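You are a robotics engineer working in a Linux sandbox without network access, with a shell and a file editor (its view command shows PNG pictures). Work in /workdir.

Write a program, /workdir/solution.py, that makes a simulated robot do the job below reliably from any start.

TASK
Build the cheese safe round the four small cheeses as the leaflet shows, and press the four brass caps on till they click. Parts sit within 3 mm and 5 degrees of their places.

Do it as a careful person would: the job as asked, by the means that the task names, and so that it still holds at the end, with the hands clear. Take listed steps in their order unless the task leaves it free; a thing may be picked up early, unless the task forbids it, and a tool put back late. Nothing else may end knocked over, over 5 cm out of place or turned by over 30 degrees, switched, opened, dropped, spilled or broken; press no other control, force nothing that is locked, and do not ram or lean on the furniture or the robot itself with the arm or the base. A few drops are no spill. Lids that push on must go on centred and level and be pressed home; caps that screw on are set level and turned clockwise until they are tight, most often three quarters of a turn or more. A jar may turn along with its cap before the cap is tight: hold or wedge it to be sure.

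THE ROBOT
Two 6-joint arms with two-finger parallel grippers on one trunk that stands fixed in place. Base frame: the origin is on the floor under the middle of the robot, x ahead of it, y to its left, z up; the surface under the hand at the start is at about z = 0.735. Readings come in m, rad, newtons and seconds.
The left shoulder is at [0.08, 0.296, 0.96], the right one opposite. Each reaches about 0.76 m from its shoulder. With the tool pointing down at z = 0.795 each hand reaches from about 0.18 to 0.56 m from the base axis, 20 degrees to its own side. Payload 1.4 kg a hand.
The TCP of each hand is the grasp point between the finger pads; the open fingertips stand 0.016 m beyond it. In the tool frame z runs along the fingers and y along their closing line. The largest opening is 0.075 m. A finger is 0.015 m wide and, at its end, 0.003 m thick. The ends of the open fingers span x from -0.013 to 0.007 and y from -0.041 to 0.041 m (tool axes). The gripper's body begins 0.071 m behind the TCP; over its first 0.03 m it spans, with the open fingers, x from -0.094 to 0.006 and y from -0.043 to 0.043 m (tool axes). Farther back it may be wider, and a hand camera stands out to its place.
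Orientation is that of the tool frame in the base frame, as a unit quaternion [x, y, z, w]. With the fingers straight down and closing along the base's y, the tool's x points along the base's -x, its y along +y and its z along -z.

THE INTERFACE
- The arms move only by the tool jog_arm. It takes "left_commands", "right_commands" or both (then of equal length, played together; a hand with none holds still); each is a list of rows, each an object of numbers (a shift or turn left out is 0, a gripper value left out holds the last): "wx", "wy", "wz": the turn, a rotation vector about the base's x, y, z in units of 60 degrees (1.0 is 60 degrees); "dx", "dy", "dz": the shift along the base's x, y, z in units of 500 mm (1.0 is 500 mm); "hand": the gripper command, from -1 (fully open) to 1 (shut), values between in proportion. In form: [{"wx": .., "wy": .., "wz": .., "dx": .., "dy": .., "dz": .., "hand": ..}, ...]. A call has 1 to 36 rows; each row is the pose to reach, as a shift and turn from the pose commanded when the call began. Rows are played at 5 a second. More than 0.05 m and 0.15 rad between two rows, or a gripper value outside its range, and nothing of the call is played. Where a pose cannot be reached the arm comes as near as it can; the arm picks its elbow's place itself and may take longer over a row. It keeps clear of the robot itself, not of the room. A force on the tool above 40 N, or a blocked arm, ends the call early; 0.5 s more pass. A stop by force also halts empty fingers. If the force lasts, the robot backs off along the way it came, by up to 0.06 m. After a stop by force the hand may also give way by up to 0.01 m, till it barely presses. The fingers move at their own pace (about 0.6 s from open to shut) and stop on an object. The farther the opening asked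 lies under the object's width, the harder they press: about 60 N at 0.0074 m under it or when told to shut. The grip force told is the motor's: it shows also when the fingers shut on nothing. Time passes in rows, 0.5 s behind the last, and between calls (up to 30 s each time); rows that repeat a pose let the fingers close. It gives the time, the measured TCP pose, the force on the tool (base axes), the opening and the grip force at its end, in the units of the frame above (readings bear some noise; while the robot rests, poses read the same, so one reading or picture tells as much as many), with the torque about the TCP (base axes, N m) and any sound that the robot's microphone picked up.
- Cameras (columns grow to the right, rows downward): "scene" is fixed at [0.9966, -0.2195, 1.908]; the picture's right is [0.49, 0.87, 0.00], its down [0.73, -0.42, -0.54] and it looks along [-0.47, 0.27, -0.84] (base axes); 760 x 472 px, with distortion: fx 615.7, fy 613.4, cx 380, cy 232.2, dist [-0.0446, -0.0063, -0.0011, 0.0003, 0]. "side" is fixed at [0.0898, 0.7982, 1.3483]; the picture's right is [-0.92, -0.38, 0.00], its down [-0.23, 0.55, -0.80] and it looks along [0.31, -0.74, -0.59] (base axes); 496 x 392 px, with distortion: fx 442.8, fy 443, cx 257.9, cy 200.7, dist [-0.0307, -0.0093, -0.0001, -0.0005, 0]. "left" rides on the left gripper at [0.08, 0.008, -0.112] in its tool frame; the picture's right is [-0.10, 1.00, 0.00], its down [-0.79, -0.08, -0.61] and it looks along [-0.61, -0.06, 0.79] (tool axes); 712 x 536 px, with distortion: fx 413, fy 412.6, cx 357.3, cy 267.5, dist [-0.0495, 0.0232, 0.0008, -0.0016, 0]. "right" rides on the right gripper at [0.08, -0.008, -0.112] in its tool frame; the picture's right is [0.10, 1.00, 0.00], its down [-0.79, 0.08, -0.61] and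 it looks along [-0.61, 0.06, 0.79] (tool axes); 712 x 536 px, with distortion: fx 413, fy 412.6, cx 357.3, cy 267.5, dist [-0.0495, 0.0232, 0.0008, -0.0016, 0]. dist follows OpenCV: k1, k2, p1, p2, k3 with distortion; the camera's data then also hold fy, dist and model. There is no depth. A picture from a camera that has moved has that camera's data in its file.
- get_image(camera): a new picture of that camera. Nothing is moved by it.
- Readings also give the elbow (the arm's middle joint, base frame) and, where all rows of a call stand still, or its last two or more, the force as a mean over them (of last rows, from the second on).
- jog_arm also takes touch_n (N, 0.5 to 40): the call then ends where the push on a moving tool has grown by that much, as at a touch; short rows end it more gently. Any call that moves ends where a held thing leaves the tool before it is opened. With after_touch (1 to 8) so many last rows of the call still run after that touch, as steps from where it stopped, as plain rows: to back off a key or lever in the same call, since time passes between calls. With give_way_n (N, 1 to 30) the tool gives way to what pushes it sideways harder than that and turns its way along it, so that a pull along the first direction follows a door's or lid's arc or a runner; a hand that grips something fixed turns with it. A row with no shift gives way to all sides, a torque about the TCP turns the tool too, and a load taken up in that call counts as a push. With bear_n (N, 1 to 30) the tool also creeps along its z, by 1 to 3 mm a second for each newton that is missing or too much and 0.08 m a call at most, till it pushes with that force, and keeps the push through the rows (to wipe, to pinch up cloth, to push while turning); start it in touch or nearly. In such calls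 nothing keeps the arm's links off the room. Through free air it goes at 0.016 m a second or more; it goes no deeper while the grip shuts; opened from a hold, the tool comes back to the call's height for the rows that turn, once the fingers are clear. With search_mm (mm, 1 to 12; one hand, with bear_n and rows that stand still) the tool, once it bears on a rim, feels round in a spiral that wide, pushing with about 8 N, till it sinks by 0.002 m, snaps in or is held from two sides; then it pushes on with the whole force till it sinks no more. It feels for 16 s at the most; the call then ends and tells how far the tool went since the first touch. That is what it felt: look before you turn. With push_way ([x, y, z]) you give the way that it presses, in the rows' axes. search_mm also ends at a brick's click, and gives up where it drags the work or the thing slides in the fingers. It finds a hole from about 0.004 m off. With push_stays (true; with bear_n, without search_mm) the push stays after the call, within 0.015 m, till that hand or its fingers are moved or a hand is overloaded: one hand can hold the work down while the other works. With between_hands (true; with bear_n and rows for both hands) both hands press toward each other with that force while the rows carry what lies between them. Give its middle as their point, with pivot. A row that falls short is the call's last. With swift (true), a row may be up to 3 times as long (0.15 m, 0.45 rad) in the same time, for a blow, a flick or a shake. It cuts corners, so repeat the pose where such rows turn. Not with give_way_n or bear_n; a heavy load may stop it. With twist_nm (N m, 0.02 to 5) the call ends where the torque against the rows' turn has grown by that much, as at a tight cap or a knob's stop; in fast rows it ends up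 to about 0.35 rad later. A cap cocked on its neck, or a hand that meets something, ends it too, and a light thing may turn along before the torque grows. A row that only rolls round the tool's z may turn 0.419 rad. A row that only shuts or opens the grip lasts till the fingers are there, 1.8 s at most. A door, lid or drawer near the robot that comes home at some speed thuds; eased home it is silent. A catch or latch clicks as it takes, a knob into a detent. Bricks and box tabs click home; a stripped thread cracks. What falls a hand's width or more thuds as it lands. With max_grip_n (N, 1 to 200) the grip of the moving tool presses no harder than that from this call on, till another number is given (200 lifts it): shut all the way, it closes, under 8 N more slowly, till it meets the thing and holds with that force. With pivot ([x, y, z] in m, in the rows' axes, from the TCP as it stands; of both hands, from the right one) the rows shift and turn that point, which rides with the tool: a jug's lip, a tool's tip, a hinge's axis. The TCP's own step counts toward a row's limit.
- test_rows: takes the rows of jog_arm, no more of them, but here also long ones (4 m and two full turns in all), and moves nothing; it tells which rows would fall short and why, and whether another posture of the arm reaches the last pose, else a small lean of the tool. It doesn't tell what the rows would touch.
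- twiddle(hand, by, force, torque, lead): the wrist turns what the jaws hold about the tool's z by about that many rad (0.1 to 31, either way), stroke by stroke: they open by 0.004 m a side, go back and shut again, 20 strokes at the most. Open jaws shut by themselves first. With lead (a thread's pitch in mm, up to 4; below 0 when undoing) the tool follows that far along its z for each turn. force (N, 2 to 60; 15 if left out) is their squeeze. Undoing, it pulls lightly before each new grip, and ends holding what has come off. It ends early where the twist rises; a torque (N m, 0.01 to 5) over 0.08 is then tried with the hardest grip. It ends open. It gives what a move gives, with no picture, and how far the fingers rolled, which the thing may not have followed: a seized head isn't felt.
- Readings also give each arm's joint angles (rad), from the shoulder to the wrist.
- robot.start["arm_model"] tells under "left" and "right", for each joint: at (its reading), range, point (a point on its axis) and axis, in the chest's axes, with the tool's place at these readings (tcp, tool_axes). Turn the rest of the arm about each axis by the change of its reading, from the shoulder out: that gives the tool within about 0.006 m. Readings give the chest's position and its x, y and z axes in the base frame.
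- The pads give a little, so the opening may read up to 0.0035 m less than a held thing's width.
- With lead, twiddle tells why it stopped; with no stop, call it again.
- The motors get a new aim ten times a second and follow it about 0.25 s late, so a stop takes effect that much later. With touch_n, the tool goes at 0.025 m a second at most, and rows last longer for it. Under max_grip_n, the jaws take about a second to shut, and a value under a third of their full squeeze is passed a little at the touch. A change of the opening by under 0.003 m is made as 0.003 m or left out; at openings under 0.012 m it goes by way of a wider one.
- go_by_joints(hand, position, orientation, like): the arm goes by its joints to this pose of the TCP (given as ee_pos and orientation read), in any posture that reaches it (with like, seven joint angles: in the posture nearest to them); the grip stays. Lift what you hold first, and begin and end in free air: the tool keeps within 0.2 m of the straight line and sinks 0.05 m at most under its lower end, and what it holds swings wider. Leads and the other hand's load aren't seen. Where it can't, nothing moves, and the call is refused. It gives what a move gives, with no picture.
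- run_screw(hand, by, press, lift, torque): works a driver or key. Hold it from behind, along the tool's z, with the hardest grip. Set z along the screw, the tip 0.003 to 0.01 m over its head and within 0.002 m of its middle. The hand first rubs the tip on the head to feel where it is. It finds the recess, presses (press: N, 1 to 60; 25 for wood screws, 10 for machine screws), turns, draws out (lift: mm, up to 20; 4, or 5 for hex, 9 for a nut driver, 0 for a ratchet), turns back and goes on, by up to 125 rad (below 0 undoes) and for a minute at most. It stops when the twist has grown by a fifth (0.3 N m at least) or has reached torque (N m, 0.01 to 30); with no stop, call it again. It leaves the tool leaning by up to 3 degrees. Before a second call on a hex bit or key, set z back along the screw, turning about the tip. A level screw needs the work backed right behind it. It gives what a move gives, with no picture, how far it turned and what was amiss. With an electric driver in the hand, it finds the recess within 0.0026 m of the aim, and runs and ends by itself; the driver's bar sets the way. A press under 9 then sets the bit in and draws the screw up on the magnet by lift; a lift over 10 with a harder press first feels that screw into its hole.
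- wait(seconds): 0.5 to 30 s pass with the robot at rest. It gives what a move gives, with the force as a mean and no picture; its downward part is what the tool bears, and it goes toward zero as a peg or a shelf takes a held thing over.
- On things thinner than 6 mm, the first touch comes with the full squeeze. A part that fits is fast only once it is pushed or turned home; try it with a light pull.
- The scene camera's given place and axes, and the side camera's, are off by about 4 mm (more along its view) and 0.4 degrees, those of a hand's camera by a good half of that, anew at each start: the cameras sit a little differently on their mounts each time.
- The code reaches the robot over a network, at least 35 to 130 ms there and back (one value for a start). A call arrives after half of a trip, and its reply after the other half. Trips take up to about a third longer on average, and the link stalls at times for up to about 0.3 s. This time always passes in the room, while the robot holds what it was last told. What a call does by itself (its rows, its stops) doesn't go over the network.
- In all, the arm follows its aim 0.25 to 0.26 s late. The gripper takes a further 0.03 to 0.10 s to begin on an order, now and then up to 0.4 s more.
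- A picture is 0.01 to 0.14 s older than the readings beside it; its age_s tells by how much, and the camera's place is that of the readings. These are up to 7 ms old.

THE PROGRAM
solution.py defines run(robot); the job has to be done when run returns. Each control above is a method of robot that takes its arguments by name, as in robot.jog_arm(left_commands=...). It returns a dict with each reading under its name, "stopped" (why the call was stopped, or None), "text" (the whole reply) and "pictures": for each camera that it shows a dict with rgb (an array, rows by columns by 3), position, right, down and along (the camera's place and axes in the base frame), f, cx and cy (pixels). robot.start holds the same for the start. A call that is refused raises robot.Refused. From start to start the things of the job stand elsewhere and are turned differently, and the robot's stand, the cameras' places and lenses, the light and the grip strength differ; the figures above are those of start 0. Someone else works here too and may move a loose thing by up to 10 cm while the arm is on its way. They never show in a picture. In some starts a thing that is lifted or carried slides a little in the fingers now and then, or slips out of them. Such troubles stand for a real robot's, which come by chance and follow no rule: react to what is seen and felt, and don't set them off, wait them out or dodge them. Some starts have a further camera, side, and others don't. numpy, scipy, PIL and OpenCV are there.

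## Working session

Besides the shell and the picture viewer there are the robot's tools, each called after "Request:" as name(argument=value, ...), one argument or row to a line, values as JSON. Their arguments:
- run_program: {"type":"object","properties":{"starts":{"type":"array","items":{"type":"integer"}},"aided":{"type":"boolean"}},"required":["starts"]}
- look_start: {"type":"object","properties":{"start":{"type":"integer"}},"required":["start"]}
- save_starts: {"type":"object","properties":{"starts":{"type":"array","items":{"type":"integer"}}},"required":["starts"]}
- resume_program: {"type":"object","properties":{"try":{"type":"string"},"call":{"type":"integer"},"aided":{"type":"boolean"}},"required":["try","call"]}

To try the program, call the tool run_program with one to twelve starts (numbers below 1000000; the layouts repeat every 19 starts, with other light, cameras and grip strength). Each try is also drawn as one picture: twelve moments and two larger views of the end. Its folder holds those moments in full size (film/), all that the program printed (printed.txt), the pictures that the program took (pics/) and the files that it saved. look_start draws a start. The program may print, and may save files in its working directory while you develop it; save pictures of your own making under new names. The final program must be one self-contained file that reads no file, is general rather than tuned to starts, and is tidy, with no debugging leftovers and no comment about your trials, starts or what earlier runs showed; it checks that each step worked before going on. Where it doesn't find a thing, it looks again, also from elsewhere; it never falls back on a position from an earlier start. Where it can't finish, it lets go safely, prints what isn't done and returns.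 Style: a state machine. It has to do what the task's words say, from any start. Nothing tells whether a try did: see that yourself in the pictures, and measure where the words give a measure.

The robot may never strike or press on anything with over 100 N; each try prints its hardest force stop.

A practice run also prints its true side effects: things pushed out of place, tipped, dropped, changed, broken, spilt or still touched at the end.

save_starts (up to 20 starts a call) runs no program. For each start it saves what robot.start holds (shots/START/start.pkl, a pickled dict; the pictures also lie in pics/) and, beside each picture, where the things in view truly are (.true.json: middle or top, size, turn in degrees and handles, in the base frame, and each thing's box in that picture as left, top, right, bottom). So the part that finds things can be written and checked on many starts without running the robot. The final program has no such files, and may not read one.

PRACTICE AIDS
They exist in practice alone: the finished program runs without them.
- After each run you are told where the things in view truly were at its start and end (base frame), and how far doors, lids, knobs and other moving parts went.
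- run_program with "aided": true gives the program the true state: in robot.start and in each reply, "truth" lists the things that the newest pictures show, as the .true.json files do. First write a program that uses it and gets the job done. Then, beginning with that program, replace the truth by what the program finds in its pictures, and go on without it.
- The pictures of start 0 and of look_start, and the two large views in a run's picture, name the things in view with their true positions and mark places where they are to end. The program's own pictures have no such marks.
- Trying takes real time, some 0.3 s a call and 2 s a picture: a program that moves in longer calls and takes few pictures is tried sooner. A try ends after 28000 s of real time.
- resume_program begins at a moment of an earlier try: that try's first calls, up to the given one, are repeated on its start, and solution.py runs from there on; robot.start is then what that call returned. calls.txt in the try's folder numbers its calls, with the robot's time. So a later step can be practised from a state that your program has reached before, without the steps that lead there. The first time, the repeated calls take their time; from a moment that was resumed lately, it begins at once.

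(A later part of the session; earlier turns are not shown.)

```bash
cd /workdir && cat src/80_build.py
```

```text
# ---------------------------------------------------------------- the job

MOST_STEPS, MOST_MISHAPS, MOST_ROUNDS = 900, 40, 6
TONGUE, PITCH = np.array([0.0635, 0, 0]), 5 * DEG


class Builder:
    """The state machine: each state is a method that does one step, checks it and returns the next state."""

    def __init__(self, cell):
        self.cell, self.steps, self.yard, self.eyes = cell, [], None, []
        self.move = self.arm = self.thing = self.how = None
        self.resume = self.overview             # the state that goes on after a mishap
        self.mishaps = self.retries = self.rounds = self.snaps = 0

    def run(self):
        state = self.begin
        for _ in range(MOST_STEPS):
            try:
                state = state()
            except Trouble as trouble:
                print("mishap:", trouble)
                self.mishaps, self.retries, state = self.mishaps + 1, self.retries + 1, self.recover
            if state is None or self.mishaps > MOST_MISHAPS:
                break
        self.lay_down()
        self.finish()

    # -- finding the parts

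    def begin(self):
        """Takes stock in the first pictures."""
        cell = self.cell
        for name in SIDES:
            cell.see_fingers(cell.lenses[name])
        for name in sorted(cell.lenses, key=lambda name: (name in SIDES, name)):
            cell.scan(cell.lenses[name])
        return self.overview

    def overview(self):
        """With both arms out of the way, the fixed cameras look for what is missing; each hand's camera finds its bearings."""
        cell, self.rounds = self.cell, self.rounds + 1
        if self.rounds > MOST_ROUNDS:
            return None
        self.resume, cell.dropped, cell.unseen[:] = self.survey, [], True
        for arm in cell.arms.values():
            arm.rest()
        for name in cell.lenses:
            if name not in SIDES:
                cell.scan(cell.shoot(name))
        for arm, base in itertools.product(cell.arms.values(), cell.known("base")):
            cell.glance(base.middle, base, [arm])
        return self.survey

    def survey(self):
        """The hands' cameras look closely at what is only guessed, and all over the table for what is missing."""
        cell, self.resume = self.cell, self.survey
        guessed = [t for t in cell.known() if not t.sure]
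        if guessed:
            cell.check(guessed[0])
        elif len(cell.known()) < len(cell.things) and cell.unseen.any():
            k = np.argmin(np.linalg.norm(PATCHES - cell.last_loss, axis=1) + 9 * ~cell.unseen)
            cell.unseen[k] = False
            cell.glance(PATCHES[k])
        elif self.steps:
            return self.choose
        elif len(cell.known()) < len(cell.things) and self.rounds < 2 or len(cell.known("base", "rack", "roof")) < 3:
            return self.overview
        else:
            base = cell.known("base")[0]
            self.steps, self.yard = places(base), yard(base, *cell.known("roof", "rack"))
            return self.choose
        return self.survey

    # -- choosing

    def choose(self):
        """Picks the next move of the leaflet's next step."""
        self.resume = self.choose
        for place in self.steps[-1]:
            if place.thing and place.open:
                return self.clinch
        at = next((k for k, step in enumerate(self.steps) if any(place.open for place in step)), None)
        if at is None:
            return None
        self.move = move = self.early_move(at) or self.next_move(at)
        if move is None:
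            return self.overview
        self.arm, self.thing, self.how = move.arm, move.thing, move.how
        note("move", self.thing.kind, self.arm.side, round(move.cost, 1), self.thing.T[:3, 3], self.seat()[:3, 3], type(move.place).__name__, "tilt", round(lean(self.thing.T @ move.grip @ pose(DOWN)) / DEG), round(lean(self.seat() @ move.hold @ pose(DOWN)) / DEG), move.grip[:3, 3] / MM, move.short)
        return self.reach

    def loose(self, kind):
        return [t for t in self.cell.known(kind) if not t.home]

    def early_move(self, at):
        """A part that the growing safe would put out of reach is fetched before."""
        for k in range(at, len(self.steps)):
            for thing in self.loose(self.steps[k][0].kind):
                if thing.kind in ("cheese", "cap") and not thing.handy:
                    with self.cell.when_filled(self.steps[:k + 1]):
                        thing.handy = can_take(self.cell, thing)
                    move = None if thing.handy else detour(self.cell, thing, self.steps[:k + 1], self.yard)
                    if move and np.isfinite(move.cost):
                        return move
        return None

    def next_move(self, at):
        """A part that sits askew in a place is set again first. Else the hardest open place gets the part that suits it best.
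        Where no part can go straight there, one goes by way of another place or of a spot on the table."""
        cell, step, kind, whim = self.cell, self.steps[at], self.steps[at][0].kind, 0.7 * self.retries
        free = [place for place in step if not place.thing]
        askew = [Move(cell, [t], place, whim=whim) for place in free for t in self.loose(kind)
                 if np.linalg.norm((t.T - place.seats()[0])[:2, 3]) < 0.025]
        moves = askew or [Move(cell, self.loose(kind), place, whim=whim) for place in free]
        if kind in ("post", "panel") and self.loose(kind):
            moves = [m if np.isfinite(m.cost) else Move(cell, [p.thing for p in step if p.thing], m.place) for m in moves]
        good = [m for m in moves if np.isfinite(m.cost)]
        if good:
            return max(good, key=lambda m: (m.thing.home, m.cost))
        for thing in self.loose(kind) if kind not in ("post", "panel") else ():
            move = detour(cell, thing, self.steps[:at + 1], self.yard)
            if np.isfinite(move.cost):
                return move
        return None

    # -- taking a part

    def approach(self, grip):
        """Brings the hand, opened just enough, above a grip."""
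        arm, how = self.arm, self.how
        if how.wide < arm.opening or arm.room(arm.q[None], how.wide)[0] > 0.005:
            arm.grip(how.wide)
        arm.go(moved(self.thing.T @ grip, UP * (how.lift + 0.015)))
        if how.wide > arm.opening + 0.002:
            arm.grip(how.wide)

    def reach(self):
        """From above the part, makes sure that it is still where it was."""
        cell, arm, thing, before = self.cell, self.arm, self.thing, self.thing.T
        self.approach(self.move.grip)
        picture = cell.shoot(arm.side)
        if thing.kind == "cap" and thing.T[2, 3] < TABLE + 0.02:
            thing.sure = False
            cell.scan(picture)
        elif cell.study(picture, thing).get(thing) is False and not thing.home:
            thing.sure = False
            cell.scan(picture)
        way, turn = apart(before @ self.move.grip, thing.T @ self.move.grip)
        note("reach", thing.known, thing.sure, round(way / MM, 1), round(turn / DEG, 1))
        if not (thing.known and thing.sure):
            return self.survey
        easy = np.isfinite(awkwardness(arm, (thing.T @ self.move.grip)[None], self.how.wide, [thing], 0)[0])
        return self.grasp if way < 0.008 and turn < 12 * DEG and easy else self.choose

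    def close_in(self, grip):
        arm, thing = self.arm, self.thing
        arm.line(moved(thing.T @ grip, UP * 0.007))
        self.cell.look(arm.side, thing)
        miss = arm.settle(thing.T @ grip, np.zeros(3), 1.5 * MM, 3, 0.7)
        arm.grip(0, self.how.force)
        note("grasp miss", miss / MM, "opening", round(arm.opening / MM, 1), arm.squeeze)
        if not self.holding():
            thing.loosen(thing.play(3))
            raise Trouble("missed the " + thing.kind)

    def clicked(self):
        """Whether a cap has clicked since it was picked up."""
        return self.thing.kind == "cap" and self.cell.snaps > self.snaps

    def holding(self):
        return -0.005 < self.arm.opening - self.how.width < 0.008

    def grasp(self):
        arm, thing, how, move = self.arm, self.thing, self.how, self.move
        self.close_in(move.grip)
        for place in sum(self.steps, []):
            if place.thing is thing:
                place.empty()
        move.origin, self.snaps = thing.T, self.cell.snaps
        thing.hand_to(arm)
        arm.held, thing.shape = thing, SHAPES.get("shaded " + thing.kind, thing.shape)
        thing.local = inv(move.hold) @ move.grip @ thing.local
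        thing.local[1, 3] -= apply(thing.local, move.hold[:3, 3])[1]
        thing.loosen(thing.play(1.2) + spread(0.3, 0.8))
        self.resume = self.set_down if isinstance(move.place, Station) else self.carry
        arm.line(moved(arm.T, UP * how.lift), 0.008)
        self.cell.look(arm.side, thing)
        note("in hand", pose_step(thing.local @ move.hold) * U)
        return self.resume

    # -- putting a part

    def seat(self):
        return self.move.place.seats()[self.move.turn]

    def tool_at(self, height):
        """Where the tool is when its load is this high above the seat."""
        return moved(self.seat(), UP * height) @ inv(self.thing.local)

    def offset(self):
        return pose_step(inv(self.seat()) @ self.thing.T)

    def height(self, point=(0, 0, 0)):
        """How high a point of the part is above the seat."""
        return apply(inv(self.seat()) @ self.thing.T, point)[2]

    def sight_load(self, *cameras):
        """Looks how the part lies to its carrier. Tells for each thing in sight whether any camera found it."""
        seen = {}
        for camera in cameras:
            for thing, found in self.cell.look(camera, self.thing, self.move.place.carrier.thing).items():
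                seen[thing] = found or seen.get(thing, False)
            note("   offset", self.offset() * U, true_error(self))
        return seen

    def let_go(self, opening):
        self.thing.hand_to(None)
        self.arm.held, self.arm.claims = None, []
        self.arm.grip(opening, self.how.force)

    def set_down(self):
        """Puts the load on the table, and looks how it has come to lie."""
        cell, arm, thing = self.cell, self.arm, self.thing
        T = moved(self.seat(), UP * self.move.short) @ self.move.hold
        arm.go(moved(T, UP * HOVER))
        cell.look(arm.side, thing)
        arm.line(T, 0.008)
        arm.settle(T, np.zeros(3), 3 * MM, 1, 0.7)
        self.resume = self.survey
        cell.lose(thing)
        self.let_go(self.how.wide)
        arm.withdraw(0.05)
        cell.scan(cell.shoot(arm.side))
        return self.survey

    def carry(self):
        """Brings the load above its place, and the other hand to where its camera sees both."""
        arm, thing, place = self.arm, self.thing, self.move.place
        arm.go(self.tool_at(place.entry + HOVER))
        thing.loosen(thing.play(0.5))
        self.sight_load(arm.side)
        arm.line(self.tool_at(place.entry + 0.014))
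        arm.claims = [arm.joints_for(self.tool_at(h))[0] for h in (place.entry / 2, 0)]
        spot = self.seat()[:3, 3] + UP * (place.entry + 0.01)
        self.eyes = [arm.other.side] * self.cell.watch(arm.other, thing, place.carrier.thing, spot, self.retries > 0) + [arm.side]
        seen, base = self.sight_load(*self.eyes), self.cell.known("base")[0]
        if not any(found for t, found in seen.items() if t.home or t is base) and self.cell.follow(base):
            raise Trouble("the safe has been shifted")
        if not seen.get(thing, self.retries > 0 and self.holding()):
            raise Trouble("lost sight of the " + thing.kind)
        return {"rack": self.tuck, "post": self.tuck, "panel": self.slot_in}.get(thing.kind, self.lower)

    def push(self, T, point, force):
        return self.arm.pushing(self.arm.joints_for(T)[0], apply(T, point), force)

    def tuck(self):
        """A square foot into a square hole: tilted, one corner dips in, slides into the hole's corner, and the rest follows."""
        arm, thing, seat = self.arm, self.thing, self.seat()
        half, tilt, dip = {"post": (6, 10 * DEG, -0.001), "rack": (55.5, 7 * DEG, -0.007)}[thing.kind]

        def at(corner, height, back, tilt):
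            low, way = np.r_[corner * half * MM, 0], unit(np.r_[corner, 0])
            T = pose(rot(np.cross(UP, way) * tilt), low - way * back + UP * (self.move.place.entry + height))
            return seat @ T @ pose(None, -low) @ inv(thing.local)

        costs = awkwardness(arm, np.array([at(c, 0, 0, tilt) for c in CORNERS]), self.how.width, [thing], -1)
        corner = CORNERS[np.argmin(costs + self.cell.rng.uniform(0, 0.3 + self.retries, 4))]
        tip, way = apply(thing.local, np.r_[corner * half * MM, 0]), seat[:3, :3] @ unit(np.r_[corner, 0])
        arm.line(at(corner, 0.006, 0.0045, tilt))
        arm.settle(at(corner, 0.006, 0.0045, tilt), tip, 1.2 * MM, 3, 0.7)
        arm.steer(self.push(at(corner, dip, 0.0045, tilt), tip, -3 * UP), step=0.004)
        arm.jiggle(self.push(at(corner, dip, 0, tilt), tip, 3 * way - 3.5 * UP), 0.5)
        note("slide", self.offset() * U, arm.force)
        arm.steer(self.push(at(corner, min(dip, -0.003), 0, 0), tip, 1.5 * way - 5 * UP), step=0.006)
        note("right", self.offset() * U, arm.force)
        return self.press_home

    def dip(self, aim, point, within, depth):
        """Lines a point of the load up just above where it lies at the pose aim (given from the seat), and lets it sink."""
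        arm, thing = self.arm, self.thing
        for _ in range(5):
            tip = apply(thing.local, point)
            start = arm.nodded(arm.joints_for(self.seat() @ aim @ inv(thing.local))[0], tip, -0.005)
            arm.settle(arm.frames(start)[-1], tip, 0.6 * within, 4, 0.7)
            self.sight_load(*self.eyes)
            tip, height = apply(thing.local, point), self.height(point) - apply(aim, point)[2]
            miss = apply(inv(self.seat()) @ arm.frames(arm.nodded(arm.q, tip, height))[-1], tip) - apply(aim, point)
            note("miss", miss / MM, round(height / MM, 1))
            if np.linalg.norm(miss[:2]) < within:
                break
        arm.steer(arm.nodded(arm.joints_for_reported(arm.aim), tip, height + depth), step=0.003)
        note("nod", (apply(inv(self.seat()) @ thing.T, point) - apply(aim, point)) / MM, arm.force)

    def lower(self):
        within = {"cheese": 1.8, "roof": 1.5, "cap": 1.3}[self.thing.kind] * MM
        self.dip(shift(0, 0, self.move.place.entry), np.zeros(3), within, 0.007)
        return self.press_home

    def slot_in(self):
        """A panel goes in tilted: first one tongue, then the other, each a little clear of its groove's floor."""
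        arm, thing, entry = self.arm, self.thing, self.move.place.entry

        def aim(low, end):
            return pose(ry(low * PITCH), end * (TONGUE - (0.0017, 0, 0)) + UP * entry) @ pose(None, -end * TONGUE)

        tools = np.array([self.seat() @ aim(low, low) @ inv(thing.local) for low in (1, -1)])
        low = (1, -1)[np.argmin(awkwardness(arm, tools, self.how.width, [thing], -1) + self.cell.rng.uniform(0, 0.3 + self.retries, 2))]
        for end in (low, -low):
            self.dip(aim(low, end), end * TONGUE, 1.1 * MM, 0.009)
            if self.height(end * TONGUE) > entry - 0.004:
                arm.jiggle(self.push(moved(self.seat() @ aim(low, end), -0.006 * UP) @ inv(thing.local), apply(thing.local, end * TONGUE), -UP), 0.7)
                note("jiggle", self.height(end * TONGUE) / MM, arm.force)
            if self.height(end * TONGUE) > entry - 0.003:
                raise Trouble("the panel rests on a post")
        arm.jiggle(arm.joints_for(self.tool_at(entry - 0.02))[0], 0.4)
        note("level", self.offset() * U, arm.force)
        arm.line(self.tool_at(self.move.short + 0.004), 0.008)
        return self.press_home

    def press_home(self):
        arm, thing, short = self.arm, self.thing, self.move.short
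        force = {"cheese": 1.5, "cap": 2, "panel": 4}.get(thing.kind, 7) * (short == 0)
        arm.jiggle(self.push(self.tool_at(short), thing.local[:3, 3], -force * UP), 0.6)
        note("press", self.offset() * U, arm.force)
        arm.steer(arm.joints_for(self.tool_at(max(short, self.height())))[0], step=0.008)
        thing.loosen(thing.play(1))
        self.sight_load(*self.eyes)
        if self.height() > short + self.move.place.proud + 0.004:
            raise Trouble("the " + thing.kind + " did not go down")
        return self.release

    def release(self):
        self.resume = self.inspect
        self.let_go(self.how.ajar)
        self.arm.withdraw(0.04)
        return self.inspect

    def inspect(self):
        """Looks, from new sides if need be, whether the part sits in its place."""
        cell, thing, place, carrier = self.cell, self.thing, self.move.place, self.move.place.carrier.thing
        high = (self.move.short + place.proud) / 2
        thing.reset(inv(carrier.T) @ moved(self.seat(), UP * high), spread(np.array([1.5, 1.5, 1.5 + high / MM]), 2), carrier)
        seen = self.sight_load(*self.eyes).get(thing)
        for arm in (self.arm, self.arm.other):
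            if not (seen and place.suits(self.offset())) and cell.watch(arm, thing, carrier, thing.middle, True):
                seen = self.sight_load(arm.side).get(thing) or seen
        if not seen and not self.clicked():
            cell.lose(thing)
            return self.survey
        if place.suits(self.offset()) or self.clicked():
            place.fill(thing, self.seat())
            self.retries, self.rounds, cell.dropped = 0, 1, []
            return self.choose
        self.resume = self.choose
        raise Trouble("the " + thing.kind + " sits askew")

    def clinch(self):
        """Takes a cap anew from above, and presses harder and harder until it clicks."""
        cell, place = self.cell, next(place for place in self.steps[-1] if place.thing and place.open)
        self.thing, self.how = thing, how = place.thing, HANDLING["cap"]
        if not self.clicked():
            place.presses += 1
            upright = 4 * lean(how.grips @ pose(DOWN)) ** 2 + cell.rng.uniform(0, place.presses - 1, len(how.grips))
            costs = {arm: cost_to_take(arm, thing, how, thing.T) + upright for arm in cell.arms.values()}
            self.arm = arm = min(costs, key=lambda arm: costs[arm].min())
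            grip = how.grips[costs[arm].argmin()]
            note("clinch", arm.side, costs[arm].min(), lean(grip @ pose(DOWN)) / DEG)
            self.approach(grip)
            cell.look(arm.side, thing)
            self.close_in(grip)
            q = arm.q
            for force in (10, 16, 22, 27, 32, 36):
                if not self.clicked():
                    arm.steer(arm.pushing(q, thing.T[:3, 3], -force * UP), step=0.012)
                    note("clinch", force, (arm.T - arm.frames(q)[-1])[:3, 3] / MM, arm.force)
            arm.steer(q, step=0.015)
            arm.grip(how.ajar)
            arm.withdraw(0.04)
        if not self.clicked():
            raise Trouble("the cap did not click")
        place.done, self.retries = True, 0
        return self.choose

    # -- mishaps and the end

    def recover(self):
        """The hand backs off. A load that it still holds is tried again; one that is gone is sought."""
        arm, thing = self.arm, self.thing
        for each in self.cell.arms.values():
            each.claims = []
            if not each.aim_known:
                each.set_aim()
        if arm is None:
            return self.resume
        with contextlib.suppress(Trouble):
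            if self.retries > 1 or arm.room(arm.q[None])[0] < min(0.01, arm.room(arm.q[None], ignore=[arm.other])[0]):
                arm.other.rest(False)
        over = arm.held and np.linalg.norm(self.offset()[:2]) < 0.03
        if arm.held and not self.holding():
            thing.hand_to(None)
            arm.held, self.resume = None, self.inspect if over and isinstance(self.move.place, Place) else self.survey
            if self.resume == self.survey:
                self.cell.misplace(thing, self.move.origin)
        if over and arm.held and self.clicked():
            return self.release
        if arm.held:
            thing.loosen(thing.play(2))
        elif arm.opening < self.how.ajar - 0.003:
            arm.grip(self.how.ajar)
        if over and arm.held and self.height() < self.move.place.entry + 0.02:
            try:
                arm.line(moved(arm.T, UP * (self.move.place.entry + 0.02 - self.height())), 0.008)
            except NoWay:
                return self.release
        elif not arm.held and arm.room(arm.q[None], ignore=[arm.other])[0] < 0.01:
            arm.withdraw(0.03)
        return self.resume

    def lay_down(self):
        """Puts what is still held on a free spot of the table."""
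        arm = self.arm
        with contextlib.suppress(Trouble):
            if arm and arm.held:
                self.recover()
        if arm and arm.held:
            spare = self.yard[np.argsort(-clearance(np.c_[self.yard, 0 * self.yard[:, 0]][:, None], self.cell.obstacles(), 0.3))]
            for T in (pose(None, spare[:12])[:, None] @ about_z(8)).reshape(-1, 4, 4):
                with contextlib.suppress(Trouble):
                    lowest = apply(T, arm.held.shape.balls[:, :3])[:, 2].min()
                    tool = moved(T, UP * (TABLE + 0.002 - lowest)) @ inv(arm.held.local)
                    arm.go(moved(tool, UP * HOVER))
                    arm.line(tool, 0.008)
                    return self.let_go(self.how.wide)

    def finish(self):
        """Takes the hands away, and tells what is not done."""
        for arm in self.cell.arms.values():
            with contextlib.suppress(Trouble):
                arm.rest()
        left = collections.Counter(place.kind for place in sum(self.steps or places(None), []) if not place.done)
        print("Not done: " + ", ".join(f"{count} x {kind}" for kind, count in left.items()) if left else "The cheese safe is built.")


def run(robot):
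    Builder(Cell(robot)).run()
```

```bash
cd /workdir && cat src/70_cell.py
```

```text
# ---------------------------------------------------------------- the table as the robot knows it

KIT = {"base": 1, "roof": 1, "holder": 1, "panel": 4, "stand": 1, "post": 4, "leaflet": 1, "rack": 1, "cheese": 4, "cap": 4}
TURNS = {SHAPES["rack"]: (range(0, 180, 30), 8), SHAPES["cap"]: (range(0, 360, 45), 16), SHAPES["cheese"]: ((0,), 0.1),
         SHAPES["leaflet"]: ((-4, 0, 4), 3)}
LANDMARKS = {"base": 3.0, "roof": 2.0, "panel": 1.0, "rack": 0.8, "post": 0.5}      # how surely each is fitted
PATCHES = spots(np.arange(0.23, 0.84, 0.05), np.arange(-0.5, 0.51, 0.05), TABLE + 0.01)
CHART = np.stack(np.meshgrid(np.arange(120) * 0.01, np.arange(200) * 0.01 - 1, indexing="ij"), -1)


class Thing(Frame):
    def __init__(self, belief, kind):
        super().__init__(belief, np.eye(4), spread(1, 1))
        self.kind, self.shape = kind, SHAPES[kind]
        self.known = self.sure = self.home = False          # found, seen from near by, in its place
        self.glances = 0                                    # spent on it since it was last found
        self.handy = False                                  # will be within reach when its turn comes
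        self.members, self.whole = [], None                 # the parts that stand fast in it, and its shape with them

    @property
    def looks(self):
        return self.whole if self.members else self.shape

    def carry(self, members):
        self.members, self.whole = members, joined(self.shape, [(t.local, t.shape) for t in members])

    @property
    def middle(self):
        return apply(self.T, self.shape.middle)

    def play(self, size):
        """The covariance of a slip by about this many mm: in the fingers if it is held, else where it stands."""
        if isinstance(self.parent, Arm):
            A, cov = adjoint(inv(self.local)), spread(np.array([1, 0.2, 1]) * size, np.array([0.4, 1.5, 0.4]) * size)
        else:
            A = adjoint(inv(self.T) @ pose(None, self.middle))
            cov = spread(np.array([1, 1, 0.3]) * size, np.array([0.3, 0.3, 1.5]) * size)
        return A @ cov @ A.T


class Cell:
    """The robot, its cameras and the things before it."""

    def __init__(self, robot):
        self.robot, self.belief, self.rng = robot, Belief(), np.random.default_rng(0)
        self.arms = {side: Arm(self, side) for side in SIDES}
        self.left, self.right = self.arms.values()
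        self.left.other, self.right.other = self.right, self.left
        self.cameras, self.lenses = {}, {}
        self.things = [Thing(self.belief, kind) for kind, count in KIT.items() for _ in range(count)]
        for name, data in robot.start["pictures"].items():
            self.lenses[name] = Picture(name, data)
            if name in SIDES:
                self.cameras[name] = Frame(self.belief, MOUNTS[name], spread(np.array([1.3, 1.3, 3]), 0.22), self.arms[name])
            else:
                self.cameras[name] = Frame(self.belief, self.lenses[name].given, spread(np.array([4, 4, 8]), 0.4))
        self.imagined, self.dropped, self.unseen = [], [], np.ones(len(PATCHES), bool)
        self.last_loss, self.snaps = PATCHES.mean(0), 0
        self.ground = 0.16 + 3 * np.maximum(CHART[..., 0] - 0.6, 0)

    def call(self, control, **arguments):
        """Uses a control of the robot, and counts the snaps that it hears."""
        try:
            reply = getattr(self.robot, control)(**arguments)
        except self.robot.Refused as refusal:
            raise Trouble(str(refusal)) from refusal
        self.snaps += any(sound in str(reply.get("heard")) for sound in ("snap", "click"))
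        return reply

    def known(self, *kinds):
        return [t for t in self.things if t.known and (not kinds or t.kind in kinds)]

    def obstacles(self, ignore=()):
        gone = {place.kind for place in self.imagined}
        there = [t for t in self.known() if t not in ignore and t.kind not in gone and not isinstance(t.parent, Arm)]
        return [(t.T, t.shape) for t in there] + [(place.seats()[0], SHAPES[place.kind]) for place in self.imagined]

    @contextlib.contextmanager
    def when_filled(self, steps):
        """Plans made meanwhile reckon with the safe as it will stand after some steps."""
        self.imagined = sum(steps, [])
        try:
            yield
        finally:
            self.imagined = []

    def chart(self):
        """Sets how low the arms may go. They keep high until the tall things are known, and always away from the kit."""
        sure = [t for t in self.known() if t.sure]
        kinds = {t.kind for t in sure}
        if {"holder", "stand"} <= kinds:
            away = np.min([np.linalg.norm(CHART - t.middle[:2], axis=-1) - t.shape.radius for t in sure], 0)
            ground = np.maximum(away - 0.1, -0.004) + 3 * np.maximum(CHART[..., 0] - 0.6, 0) * ("leaflet" not in kinds)
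            self.ground = np.minimum(self.ground, ground)
        if "leaflet" in kinds:
            self.ground = np.minimum(self.ground, 0.16)

    def floor(self, P):
        i, j = (np.clip((P[..., k] - CHART[0, 0, k]) / 0.01, 0, CHART.shape[k] - 1).astype(int) for k in (0, 1))
        return TABLE + self.ground[i, j]

    def shoot(self, camera):
        return Picture(camera, self.call("get_image", camera=camera)["pictures"][camera])

    def blockers(self, but=None, postures=None):
        """All that may hide a thing from a camera: (pose, shape) pairs."""
        found = [(t.T, t.shape) for t in self.known() if not but or t not in (but, *but.members)]
        for arm in self.arms.values():
            F = arm.frames((postures or {}).get(arm, arm.q))
            found += [(F[-1], hand_shape(round(arm.opening / MM)))] + [(F[k], shape) for k, shape in LIMBS]
        return found

    def sight(self, picture, camera_pose, shape, blockers):
        """A function that tells which edges of a shape the picture shows, at a pose in the camera's axes."""
        others = [(inv(T) @ camera_pose, other) for T, other in blockers]

        def visible(T):
            E = shape.seen_from(inv(T)[:3, 3])
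            P = apply(T, E[:, AT])
            shown = picture.shows(P)
            return E[shown][~hidden(others, P[shown])]
        return visible

    def see_fingers(self, picture):
        """Learns from the fingers' outline how a hand's camera sits on it."""
        arm, camera = self.arms[picture.camera], self.cameras[picture.camera]
        edges = hand_shape(round(arm.opening / MM, 1)).edges
        fit = Fit(picture, lambda T: edges, inv(camera.local), self.belief.doubt(camera, arm), self.rng)
        if fit.share > 0.6:
            self.belief.learn(camera, arm, fit.information * 0.5, fit.evidence * 0.5)
        return fit

    def match(self, picture, thing, more=0):
        camera = self.cameras[picture.camera]
        visible = self.sight(picture, camera.T, thing.looks, self.blockers(thing))
        return Fit(picture, visible, self.belief.relative(camera, thing)[0], self.belief.doubt(camera, thing) + more,
                   self.rng, thing.shape.rough)

    def in_view(self, picture, thing):
        """The share of a thing's edges that the picture should show."""
        camera = self.cameras[picture.camera]
        T = self.belief.relative(camera, thing)[0]
        if not picture.shows(apply(T, thing.looks.balls[::7, :3])).any():
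            return 0.0
        shown = self.sight(picture, camera.T, thing.looks, self.blockers(thing))(T)
        return len(shown) / np.clip(len(thing.looks.seen_from(inv(T)[:3, 3])), 1, 300) * (len(shown) >= 14)

    def look(self, camera, *wanted):
        return self.study(self.shoot(camera), *wanted)

    def study(self, picture, *wanted):
        """Learns from a few landmarks and the wanted things in a picture. Tells for each in sight whether it was found."""
        eye, members = self.cameras[picture.camera], [m for t in self.things for m in t.members]
        shares = {t: self.in_view(picture, t) for t in self.known() if t in wanted or t.kind in LANDMARKS and t not in members}
        worth = {t: share * LANDMARKS.get(t.kind, 0.2) / max(0.2, np.linalg.norm(t.T[:3, 3] - eye.T[:3, 3]))
                 for t, share in shares.items() if share > (0.15 if t in wanted else 0.25)}
        order = sorted(worth, key=worth.get, reverse=True)
        seen = {t: self.see(picture, t, 0.72 if t in wanted else 0.62) for k, t in enumerate(order) if k < 4 or t in wanted}
        return {t: found or t in wanted and self.see(picture, t, 0.55, (2, 6)) for t, found in seen.items()}

    def see(self, picture, thing, least, slips=()):
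        """Fits one thing and learns from it. It may have slipped by some mm, if it fits much better that way."""
        def merit(fit):
            return fit.share * (fit.surprise < 30)

        fit, more = self.match(picture, thing), 0
        for slip in map(thing.play, slips):
            other = self.match(picture, thing, slip) if merit(fit) < 0.8 else fit
            if merit(other) > max(0.66, merit(fit) + 0.12):
                fit, more = other, slip
        if merit(fit) > least:
            thing.loosen(more)
            self.belief.learn(self.cameras[picture.camera], thing, fit.information, fit.evidence)
        return bool(merit(fit) > least)

    def unexplained(self, picture):
        """The pixels that no known thing accounts for."""
        back, mask = inv(self.cameras[picture.camera].T), np.zeros(picture.rgb.shape[:2], np.uint8)
        for T, shape in self.blockers():
            for solid in shape.solids:
                P = apply(back @ T, solid.corners)
                if P[:, 2].min() > 0.02 and np.abs(picture.project(P)).max() < 1e4:
                    cv2.fillConvexPoly(mask, cv2.convexHull(picture.project(P).astype(np.int32)), 1)
        return cv2.dilate(mask, np.ones((3, 3))) == 0

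    def best_pose(self, picture, clue, seed, blockers, sideways=None):
        """Fits a shape near a seed, in all the turns that colours don't tell apart. Gives the fit and its merit."""
        eye, shape = self.cameras[picture.camera].T, clue.shape
        turns, yaw = TURNS.get(shape, ((0,), 5))
        visible, middle, best = self.sight(picture, eye, shape, blockers), apply(seed, shape.middle), (0.0, None)
        for turn in turns if shape is not SHAPES["cap"] or lean(seed) > 1 else (0,):
            T = pose(rz(turn * DEG), middle) @ moved(seed, -middle)
            fit = Fit(picture, visible, inv(eye) @ T, clue.doubt(T, sideways or 0.8 * clue.step / MM, yaw), self.rng, shape.rough)
            if fit.count > 0.4 * len(shape.seen_from(inv(fit.T)[:3, 3])):
                best = max(best, (fit.share - 0.1 * fit.misfit, eye @ fit.T), key=lambda pair: pair[0])
        return best

    def near(self, picture, thing):
        return np.linalg.norm(thing.middle - self.cameras[picture.camera].T[:3, 3]) < 0.4 + 1.2 * thing.shape.radius

    def seek(self, picture, kind):
        """Looks all over a picture for the missing things of a kind, and takes in those that it finds."""
        missing = [t for t in self.things if t.kind == kind and not t.known]
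        if not missing or kind not in CLUES:
            return
        eye, unexplained, blockers, found = self.cameras[picture.camera].T, self.unexplained(picture), self.blockers(), []
        for clue in CLUES[kind]:
            for score, seed in clue.seeds(picture, eye, unexplained, TABLE_TOP)[:len(missing) + 3]:
                merit, T = self.best_pose(picture, clue, seed, blockers)
                if merit > 0.55 and merit + 0.5 * score > clue.worth:
                    found.append((merit + 0.5 * score, T, clue))
        for merit, T, clue in sorted(found, key=lambda entry: -entry[0]):
            core = apply(T, clue.shape.middle + 0.7 * (clue.shape.balls[:, :3] - clue.shape.middle))
            decoy = self.guesses_at(kind, apply(T, clue.shape.middle), 0.02) > (5 if picture.camera in SIDES else 0)
            if missing and not decoy and clearance(np.c_[core, 0 * core[:, 0]][None], self.obstacles())[0] > 0:
                self.take_in(picture, missing.pop(0), clue, T)
                note("  found", kind, apply(T, clue.shape.middle), round(merit, 2))

    def guesses_at(self, kind, spot, within):
        """How often a thing of this kind has been guessed at a spot, and dropped."""
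        return sum(k == kind and np.linalg.norm(spot - other) < within for k, other in self.dropped)

    def take_in(self, picture, thing, clue, T):
        """Enters a thing that has been found. A cap is so small that it has to be found twice."""
        eye = self.cameras[picture.camera]
        thing.reset(T, clue.doubt(T, 15, 12))
        fit = Fit(picture, self.sight(picture, eye.T, clue.shape, self.blockers()), inv(eye.T) @ T, clue.doubt(T, 2, 2), self.rng,
                  clue.shape.rough)
        if fit.count:
            self.belief.learn(eye, thing, fit.information, fit.evidence)
        thing.shape, thing.known, thing.sure, thing.glances = clue.shape, True, False, 0
        plain = self.near(picture, thing) and fit.share > 0.7 and self.in_view(picture, thing) > 0.6
        if thing.kind == "leaflet" or plain and (thing.kind != "cap" or self.guesses_at("cap", thing.middle, 0.008)):
            self.confirm(thing)

    def confirm(self, thing):
        """A thing has been seen from near by. The parts that stand in it now count one by one."""
        thing.shape, thing.sure, thing.glances = SHAPES[thing.kind], True, 0
        kind, poses = ROWS.get(thing.kind, (None, ()))
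        for part, local in zip((t for t in self.things if t.kind == kind), poses):
            part.reset(local, spread(np.array([0.7, 0.7, 0.4]), 0.6), thing)
            part.known = part.sure = True

    def lose(self, thing):
        thing.known = thing.sure = thing.handy = False
        self.unseen[:], self.last_loss = True, thing.middle

    def misplace(self, thing, origin):
        """A part has left the hand. A post or panel may have slid back to where it stood."""
        self.lose(thing)
        if thing.kind in ("post", "panel") and np.linalg.norm((thing.T - origin)[:2, 3]) < 0.03:
            thing.reset(origin, spread(2, 2))
            thing.known = True

    def follow(self, base):
        """The fixed camera looks whether the safe has been shifted, and finds it again."""
        picture, eye = self.shoot("scene"), self.cameras["scene"].T
        if self.in_view(picture, base) < 0.3 or self.see(picture, base, 0.6):
            return False
        visible, doubt = self.sight(picture, eye, base.looks, self.blockers(base)), CLUES["base"][0].doubt(base.T, 18, 12)
        ways = np.arange(-2, 3) * 0.04
        fits = [Fit(picture, visible, inv(eye) @ moved(base.T, way), doubt, self.rng) for way in spots(ways, ways, 0)]
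        best = max(fits, key=lambda fit: fit.share * (fit.count > 60))
        if best.share * (best.count > 60) < 0.68 or apart(base.T, eye @ best.T)[0] < 0.008:
            return False
        base.local = eye @ best.T
        base.loosen(CLUES["base"][0].doubt(base.T, 5, 3))
        self.see(picture, base, 0.6)
        return True

    def check(self, thing):
        """Looks closely at a thing that is only guessed. What no close look confirms is dropped."""
        thing.glances += 1
        self.glance(thing.middle, thing)
        if thing.known and not thing.sure and thing.glances > 3:
            self.dropped += [(thing.kind, thing.middle)] * 3
            self.lose(thing)

    def scan(self, picture):
        """Takes stock in a picture: checks what was only seen from afar, and seeks what is missing."""
        eye = self.cameras[picture.camera]
        guessed = [t for t in self.known() if not t.sure and self.near(picture, t) and self.in_view(picture, t) > 0.6]
        seen = self.study(picture, *(t for t in guessed if t.kind not in ("rack", "cheese", "cap")))
        if np.trace(self.belief.doubt(None, eye)[3:, 3:]) > (1.5 * DEG) ** 2 and self.known("base"):
            return
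        for thing in guessed:
            if seen.get(thing) and thing.kind != "rack":
                self.confirm(thing)
            else:
                self.lose(thing)
                self.dropped.append((thing.kind, thing.middle))
                note("  again", thing.kind, thing.middle)
        for kind in KIT:
            self.seek(picture, kind)
        if picture.camera in SIDES:
            self.unseen &= ~self.in_sight(self.arms[picture.camera], self.arms[picture.camera].q, PATCHES)
        self.chart()

    def in_sight(self, arm, q, P, but=None):
        """Which points a hand's camera sees well from a posture."""
        eye = arm.frames(q)[-1] @ self.cameras[arm.side].local
        P = apply(inv(eye), P)
        good = self.lenses[arm.side].shows(P, 25) & (np.linalg.norm(P, axis=1) < 0.4 + (1.2 * but.shape.radius if but else 0.1))
        good[good] = ~hidden([(inv(T) @ eye, shape) for T, shape in self.blockers(but, {arm: q})], P[good])
        return good

    def glance(self, spot, thing=None, arms=None):
        """Brings an empty hand to where its camera sees a spot, or a thing there, and most of what else is in doubt."""
        guessed = [t for t in self.known() if not t.sure]
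        others = np.vstack([PATCHES[self.unseen], *(t.middle + UP * t.shape.radius for t in guessed)])
        worth = np.r_[np.full(self.unseen.sum(), 0.01), np.full(len(guessed), 0.15)]
        own = apply(thing.T, thing.shape.balls[::1 + len(thing.shape.balls) // 40, :3]) if thing else spot[None]
        marks = [t for t in self.known("base", "roof") if t is not thing]
        views = []
        for arm in arms or [arm for arm in self.arms.values() if not arm.held]:
            for q in self.vantages(arm, spot, (0.3, 0.36) if thing is None or thing.shape.radius < 0.1 else (0.36, 0.46))[:40]:
                merit = 4 * self.in_sight(arm, q, own, thing).mean() + self.in_sight(arm, q, others) @ worth - arm.stride(arm.q, q)
                merit += 0.5 * max((self.in_sight(arm, q, t.T[:3, 3] + 0.08 * np.c_[CORNERS, (0.3,) * 4], t).mean() for t in marks), default=0)
                views.append((merit, arm, q))
        for _, arm, q in sorted(views, key=lambda view: -view[0])[:4]:
            try:
                arm.travel(q)
            except NoWay:
                continue
            return self.scan(self.shoot(arm.side))

    def vantages(self, arm, spot, ranges=(0.2, 0.25, 0.32, 0.42)):
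        """Free postures from which a hand's camera sees a spot just past the fingertips; the nearer ones first."""
        way, slope, far, roll = (a.ravel() for a in np.meshgrid(np.arange(0, 360, 20) * DEG, np.arange(15, 80, 15) * DEG,
                                                                ranges, np.arange(-80, 81, 40) * DEG))
        R = rz(way) @ ry(slope) @ np.array([[0, 0, 1.0], [1, 0, 0], [0, 1, 0]]) @ rz(roll)
        eyes = spot - R[:, :, 2] * far[:, None]
        q, spare = arm.joints_for(pose(R @ rx(-15 * DEG), eyes) @ inv(self.cameras[arm.side].local), 1)
        order = [k for k in np.argsort(far + self.rng.uniform(0, 0.15, len(far))) if spare[k] > 0.12][:260]
        return q[order][arm.room(q[order], WIDEST) > 0.03] if order else q[:0]

    def information(self, arm, q, thing, origin):
        """What a hand's camera would tell of a thing from a posture, in the axes of a pose."""
        eye, lens = arm.frames(q)[-1] @ self.cameras[arm.side].local, self.lenses[arm.side]
        T = inv(eye) @ thing.T
        edges = self.sight(lens, eye, thing.looks, self.blockers(thing, {arm: q}))(T)
        if len(edges) < 14:
            return np.zeros((6, 6))
        slope = Outline(lens, edges, T).slope @ adjoint(inv(thing.T) @ origin)
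        return slope.T @ slope / (0.5 + len(edges) / 100)

    def watch(self, arm, thing, carrier, spot, anew=False):
        """Brings an empty hand to where its camera best tells how a thing lies to its carrier, at a spot."""
        origin = pose(None, spot)
        A = adjoint(inv(origin) @ thing.T)
        prior = np.linalg.inv(A @ self.belief.doubt(carrier, thing) @ A.T + spread(1.5, 1.5))
        scale = np.array([1, 1, 0.3, 0.03, 0.03, 0.06]) ** 2

        def doubt_after(q):
            own = self.information(arm, q, thing, origin)
            rest = self.information(arm, q, carrier, origin) + np.linalg.inv(spread(3, 0.7))
            after = np.linalg.inv(prior + own @ np.linalg.solve(own + rest, rest))
            return np.sqrt(np.diag(after) @ scale) + 0.1 * MM * arm.stride(arm.q, q) * (-1 if anew else 1)

        stay = [arm.q] if arm.room(arm.q[None])[0] > 0.025 and not anew else []
        for q in sorted(stay + list(self.vantages(arm, spot)[:36]), key=doubt_after)[:3]:
            try:
                if arm.stride(arm.q, q) > 0:
                    arm.travel(q, False)
                return True
            except NoWay:
                continue
        return False
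```

```bash
cd /workdir && cat src/60_arm.py
```

```text
# ---------------------------------------------------------------- moving an arm

class Trouble(Exception):
    """A step did not go as it should."""


class NoWay(Trouble):
    """A move could not be planned; nothing has moved."""


DOWN = np.diag([-1.0, 1.0, -1.0])
STIFFNESS = np.array([80.0, 80, 80, 10, 10, 10])        # N m per rad
LOADS = {"roof": 2.8, "rack": 0.9, "panel": 0.8, "cheese": 0.55, "post": 0.55, "cap": 0.3}      # N
SHAKE = np.array([0.6, 1.2, -1.2, 1, 1, 1]) * DEG


def tool_pose(p, head=0.0, tilt=0.0):
    """The tool at p, its back towards the heading head, and its fingers tilted that way from straight down."""
    return pose(rz(head) @ ry(-tilt) @ DOWN, p)


def shares(A, B, way, turn):
    """Equal steps from one pose to another, none longer than a way and a turn."""
    count = int(max(np.array(apart(A, B)) / (way, turn))) + 1
    return np.arange(1, count + 1) / count


class Arm(Chain):
    def __init__(self, cell, side):
        self.cell, self.side, self.held = cell, side, None
        self.claims = []            # postures that the other arm has to leave free
        self.signs = np.array([1, 1, 1, 1, 1, 1]) if side == "right" else np.array([-1, 1, 1, 1, -1, -1])
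        super().__init__(cell.belief, side, self.joint_reading(cell.robot.start))
        self.read(cell.robot.start)
        self.lose_aim()
        self.trim = np.array([0, -0.08, -0.14, 0.11, 0, 0]) * DEG

    def joint_reading(self, reply):
        return (np.array(reply[self.side + "_joint angles"])[[0, 1, 3, 4, 5, 6]] - [0, 0, 0, 0, np.pi / 2, 0]) * self.signs

    def read(self, reply, asked=None):
        """Takes in a reply; joint angles and tool pose are noisy each in its way, so both are used."""
        q = self.joint_reading(reply)
        F = self.unfold(self.drawn, q)
        told = pose(Rotation.from_quat(reply[self.side + "_orientation"]).as_matrix(), reply[self.side + "_ee_pos"])
        J = np.array([adjoint(inv(F[-1]) @ F[j])[:, 3 + JOINT_AXES[j]] for j in range(6)]).T
        noise = spread(0.15, 0.045) / (0.04 * DEG) ** 2
        self.advance(q + J.T @ np.linalg.solve(J @ J.T + noise, pose_step(inv(F[-1]) @ told)), asked)
        self.opening, self.squeeze = reply[self.side + "_opening"], reply[self.side + "_grasp_force"]
        self.force = np.array(reply.get(self.side + "_mean force") or reply[self.side + "_wrist_force"])

    def lose_aim(self):
        """The aim is where the tool should be, and the pose sent differs from it by what the load takes.
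        At the start and after a stop, both are only guessed."""
        self.aim = self.sent = self.reported(self.q)
        self.aim_known = False

    def bearing(self, T):
        """The command under which the soft joints hold the tool at T, with its load."""
        if not self.held:
            return T
        q = self.joints_for_reported(T)
        middle = apply(self.frames(q)[-1] @ self.held.local, self.held.shape.middle)
        return self.reported(self.pushing(q, middle, LOADS[self.held.kind] * UP))

    def play(self, aims, opening=None, **options):
        """Sends reported tool poses as rows and lets the arm come to rest."""
        poses = [self.bearing(T) for T in aims]
        poses = [between(A, B, share) for A, B in zip([self.sent] + poses, poses) for share in shares(A, B, 0.049, 0.148)] + poses[-1:] * 2
        for first in range(0, len(poses), 36):
            part = poses[first:first + 36]
            steps = [np.r_[(T - self.sent)[:3, 3] / 0.5, rotvec(T[:3, :3] @ self.sent[:3, :3].T) / (60 * DEG)] for T in part]
            rows = [dict(zip(("dx", "dy", "dz", "wx", "wy", "wz"), map(float, s))) for s in steps]
            for row in rows if opening is not None else ():
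                row["hand"] = float(np.clip(1 - 2 * opening / WIDEST, -1, 1))
            reply = self.cell.call("jog_arm", **{self.side + "_commands": rows}, **options)
            stopped = reply["stopped"] or next((f"{key}: {reply[key]}" for key in reply if "out of reach" in key), None)
            self.aim, self.sent = aims[-1], part[-1]
            self.read(reply, None if stopped else self.joints_for_reported(np.array(part)))
            if stopped:
                self.lose_aim()
                raise Trouble(stopped)

    def set_aim(self):
        """In free air: makes the commanded pose a known one again, if the robot lets it."""
        T = self.reported(self.q)
        with contextlib.suppress(Trouble):
            self.read(self.cell.call("go_by_joints", hand=self.side, position=T[:3, 3].tolist(),
                                     orientation=Rotation.from_matrix(T[:3, :3]).as_quat().tolist()))
            self.aim, self.sent, self.aim_known = T, T, True

    def grip(self, opening, force=200):
        self.play([self.aim], opening, max_grip_n=force)

    # -- room to move

    def balls(self, F, opening, held=True):
        """Hand, arm and load as balls, for link frames F."""
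        parts = [placed(F[-1], hand_balls(round(opening / MM))), self.limb_balls(F)]
        if held and self.held:
            parts.append(placed(F[-1] @ self.held.local, self.held.shape.balls))
        return np.concatenate(parts, -2)

    @staticmethod
    def limb_balls(F):
        return np.concatenate([placed(F[k], balls) for k, balls in LIMB_BALLS], -2)

    @staticmethod
    def fist(F, opening):
        """A few large balls round the hand and its camera."""
        tip = opening / MM / 2
        return placed(F[-1], np.array([(-4, tip, 0, 18), (-4, -tip, 0, 18), (-25, 0, -40, 45), (-44, 30, -70, 52), (-44, -30, -70, 52),
                                       (-44, 0, -130, 42), (30, 0, -118, 25), (85, 0, -119, 32)]) * MM)

    def bulk(self, F, opening):
        """A few large balls round the arm, to keep the two arms apart."""
        parts = [self.fist(F, opening), self.limb_balls(F)]
        if self.held:
            parts.append(placed(F[-1] @ self.held.local, self.held.shape.balls[::9] + (0, 0, 0, 0.01)))
        return np.concatenate(parts, -2)

    def room(self, q, opening=None, held=True, ignore=(), far=0.04):
        """The least gap to everything else, for each row of joint readings."""
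        F, opening, other = self.frames(q), self.opening if opening is None else opening, self.other
        balls = self.balls(F, opening, held)
        gap = clearance(balls, self.cell.obstacles(ignore), far)
        gap = np.minimum(gap, (balls[..., 2] - balls[..., 3] - self.cell.floor(balls)).min(1))
        if other not in ignore:
            mine, others = self.bulk(F, opening), other.bulk(other.frames(np.array([other.q, *other.claims])), other.opening).reshape(-1, 4)
            apart_by = np.linalg.norm(mine[:, :, None, :3] - others[:, :3], axis=-1) - mine[..., 3:] - others[:, 3]
            gap = np.minimum(gap, apart_by.min((1, 2)) - 0.008)
        return np.minimum(gap, self.room_to_self(self.fist(F, opening)))

    def room_to_self(self, balls):
        """Keeps the hand off the trunk, the shelf that the arms stand on, and its own shoulder."""
        P = balls[..., :3]
        shelf = np.linalg.norm(np.maximum(P[..., ::2] - (0.163, 0.86), 0), axis=-1)
        shoulder = np.linalg.norm(P - self.root, axis=-1) - 0.09
        return (np.minimum(np.minimum(shelf, shoulder), P[..., 0] - 0.115) - balls[..., 3]).min(1)

    # -- paths

    def stride(self, a, b):
        """About how far the hand goes between two postures."""
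        return (np.abs(a - b) * [0.5, 0.5, 0.4, 0.25, 0.2, 0.12]).sum(-1)

    def ways_out(self, q, margin):
        """From a tight spot: straight ways up or back along the fingers, each as far as needed to gain room."""
        T, gap = self.frames(q)[-1], self.room(q[None])[0]
        ways = [(gap, [q])]
        for direction in (UP, unit(UP - T[:3, 2]), -T[:3, 2]) if gap < margin else ():
            line, spare = self.joints_for(pose(T[:3, :3], T[:3, 3] + np.arange(1, 15)[:, None] * 0.012 * direction), 2)
            gaps = self.room(line)
            good = np.cumprod((spare > 0.02) & (gaps > gap - 0.003)) > 0
            if good.any():
                last = np.argmax(np.minimum(gaps[good], margin + 0.004))
                ways.append((gaps[last], [q, *line[:last + 1]]))
        enough = min(max(gap for gap, _ in ways) - 0.004, 0.01)
        return [way for gap, way in ways if gap > enough]

    def path_to(self, goal, margin):
        """A path, as legs of postures, that keeps the margin or nearly as much as its ends have; or None."""
        if self.room(goal[None])[0] < -0.003:
            return None
        exits = [self.ways_out(q, margin) for q in (self.q, goal)]
        mouths = np.array([way[-1] for ways in exits for way in ways])
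        spots, gaps = self.frames(mouths)[-1][:, :3, 3], self.room(mouths)

        def free(q):
            away = np.linalg.norm(self.frames(q)[-1][:, None, :3, 3] - spots, axis=-1)
            need = gaps - 0.002 + 0.25 * np.maximum(away - 0.01, 0) + np.clip(0.5 * (away - 0.02), 0, np.maximum(-gaps, 0))
            return self.room(q) > np.minimum(need.min(1), margin)

        def joined(a, b):
            line = np.linspace(a, b, int(self.stride(a, b) / 0.015) + 3)[1:-1]
            return free(line[len(line) // 8::max(1, len(line) // 4)]).all() and free(line).all()

        def legs(out, corners, back):
            return [leg for leg in (out[1:], *([q] for q in corners), [back[-1]], back[-2::-1]) if leg]

        for out, back in itertools.product(*exits):
            if joined(out[-1], back[-1]):
                return legs(out, [], back)
        trees = [[(way, [way[-1]]) for way in ways] for ways in exits]
        for width in (0.15, 0.25, 0.35, 0.5, 0.5, 0.7):
            share = self.cell.rng.uniform(-0.1, 1.1, (150, 1))
            via = self.q + share * (goal - self.q) + self.cell.rng.normal(size=(150, 6)) * width * [0.6, 1, 1, 1, 0.6, 0.6]
            via = np.clip(via, LOWEST + (0.1, 0.1, 0.42, 0.1, 0.25, 0.1), HIGHEST - (0.1, 0.1, 0.1, 0.1, 0.25, 0.1))
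            via = via[free(via)]
            for q in via[np.argsort(self.stride(via, self.q) + self.stride(via, goal))][:20]:
                links = []
                for tree, ways in zip(trees, exits):
                    near = tree[:len(ways)] + sorted(tree[len(ways):], key=lambda node: self.stride(node[1][-1], q))[:2]
                    links.append(next((node for node in near if joined(node[1][-1], q)), None))
                    if links[-1]:
                        tree.append((links[-1][0], links[-1][1] + [q]))
                if all(links):
                    (out, ahead), (back, behind) = links
                    return legs(out, ahead[1:] + [q] + behind[:0:-1], back)
        return None

    def rest(self, insist=True):
        """Gets out of the other arm's way and out of the cameras' sight. If that one bars the way, it goes first."""
        s = 1 if self.side == "left" else -1
        goal = self.joints_for(tool_pose((0.29, 0.46 * s, 1.06), 0.6 * s, 0.2))[0]
        try:
            if self.stride(self.q, goal) > 0.03:
                self.travel(goal, False)
        except NoWay:
            if not insist or self.other.claims:
                raise
            self.other.rest(False)
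            self.travel(goal, False)

    def travel(self, goal, first=True):
        """Goes round everything to a posture; if it comes first, the other arm makes way."""
        if not self.aim_known and self.room(self.q[None])[0] > 0.012:
            self.set_aim()
        way, first = np.linspace(self.q, goal, 12), first and not self.other.held
        if first and (self.room(way) < np.minimum(self.room(way, ignore=[self.other]), 0.035)).any():
            self.other.rest()
        legs = self.path_to(goal, 0.022)
        if not legs and first:
            self.other.rest()
        legs = legs or self.path_to(goal, 0.014)
        if not legs:
            raise NoWay("no free path")
        start, aims = self.joints_for_reported(self.aim), []
        for leg in legs:
            for corner in leg:
                T = self.reported(np.linspace(start, corner, 12))
                steps = np.array([apart(A, B) for A, B in zip(T, T[1:])]).max(0) * 11
                rows = int(1.35 * max(steps[0] / 0.044, steps[1] / 0.135, np.abs(corner - start).max() / 0.17)) + 1 + (len(leg) == 1)
                t = np.linspace(0, 1, rows + 1)[1:, None]
                aims += list(self.reported(start + (corner - start) * (0.3 * t + 0.7 * t * t * (3 - 2 * t))))
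                start = corner
            aims += aims[-1:]
        self.play(aims)

    # -- fine moves

    def steer(self, *corners, step=0.015):
        """Commands one posture after the other, in rows of at most this step."""
        start, aims = self.joints_for_reported(self.aim), []
        for corner in corners:
            way, turn = apart(self.reported(start), self.reported(corner))
            rows = int(max(way / step, turn / (6 * step))) + 1
            aims += list(self.reported(np.linspace(start, corner, rows + 1)[1:]))
            start = corner
        self.play(aims)

    def line(self, T, step=0.015):
        """Takes the tool straight to a true pose."""
        start = self.frames(self.joints_for_reported(self.aim))[-1]
        way, turn = apart(start, T)
        rows = int(max(way / step, turn / (5 * step))) + 1
        q, spare = self.joints_for(np.array([between(start, T, (k + 1) / rows) for k in range(rows)]))
        if spare.min() < min(-0.08, spare[0] - 0.01) or spare[-1] < -0.12:
            raise NoWay("out of reach")
        self.steer(*q, step=0.022)

    def withdraw(self, way):
        """Takes an empty hand straight up or, where the arm is too short for that, back along its fingers."""
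        T = self.T
        for direction in (UP, unit(UP - T[:3, 2]), -T[:3, 2]):
            with contextlib.suppress(NoWay):
                return self.line(moved(T, way * direction))

    def levers(self, q, point):
        """How a point that rides with the tool (given in the room) moves with each joint."""
        F = self.frames(q)
        return np.array([np.cross(F[j][:3, JOINT_AXES[j]], point - F[j][:3, 3]) for j in range(6)]).T

    def pushing(self, q, point, force):
        """The command under which the soft joints, held at q, push with this force at a point."""
        return q + self.levers(q, point).T @ force / STIFFNESS

    def go(self, T):
        q, spare = self.joints_for(T)
        if spare < 0:
            raise NoWay("out of reach")
        self.travel(q)

    def settle(self, T, point, within, tries=4, shake=1.0):
        """Brings the tool to T, judged sideways at a point in its axes. A fading shake frees the joints of friction."""
        goal = self.joints_for(T)[0]
        for _ in range(tries):
            self.steer(*[goal + self.trim + a * shake * SHAKE for a in (0.6, -0.5, 0.4, -0.3, 0.2, 0)], step=0.03)
            self.trim = np.clip(self.trim + 0.3 * (goal - self.q), -0.4 * DEG, 0.4 * DEG)
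            miss = apply(self.T, point) - apply(T, point)
            if np.linalg.norm(miss[:2]) < within:
                break
        return miss

    def jiggle(self, q, shake):
        """Commands a posture and shakes about it, so that the joints and a load in touch don't stick."""
        self.steer(q, *[q + a * shake * SHAKE for a in (1, -1, 1, -1, 0)], step=0.0055)

    def nodded(self, q, point, drop):
        """The posture in which the shoulder alone has taken a point of the tool's axes lower by drop.
        The other joints stay stuck in their friction, so this move keeps to its line."""
        lever = self.levers(q, apply(self.frames(q)[-1], point))[2, 1]
        return q + np.eye(6)[1] * -drop / lever
```

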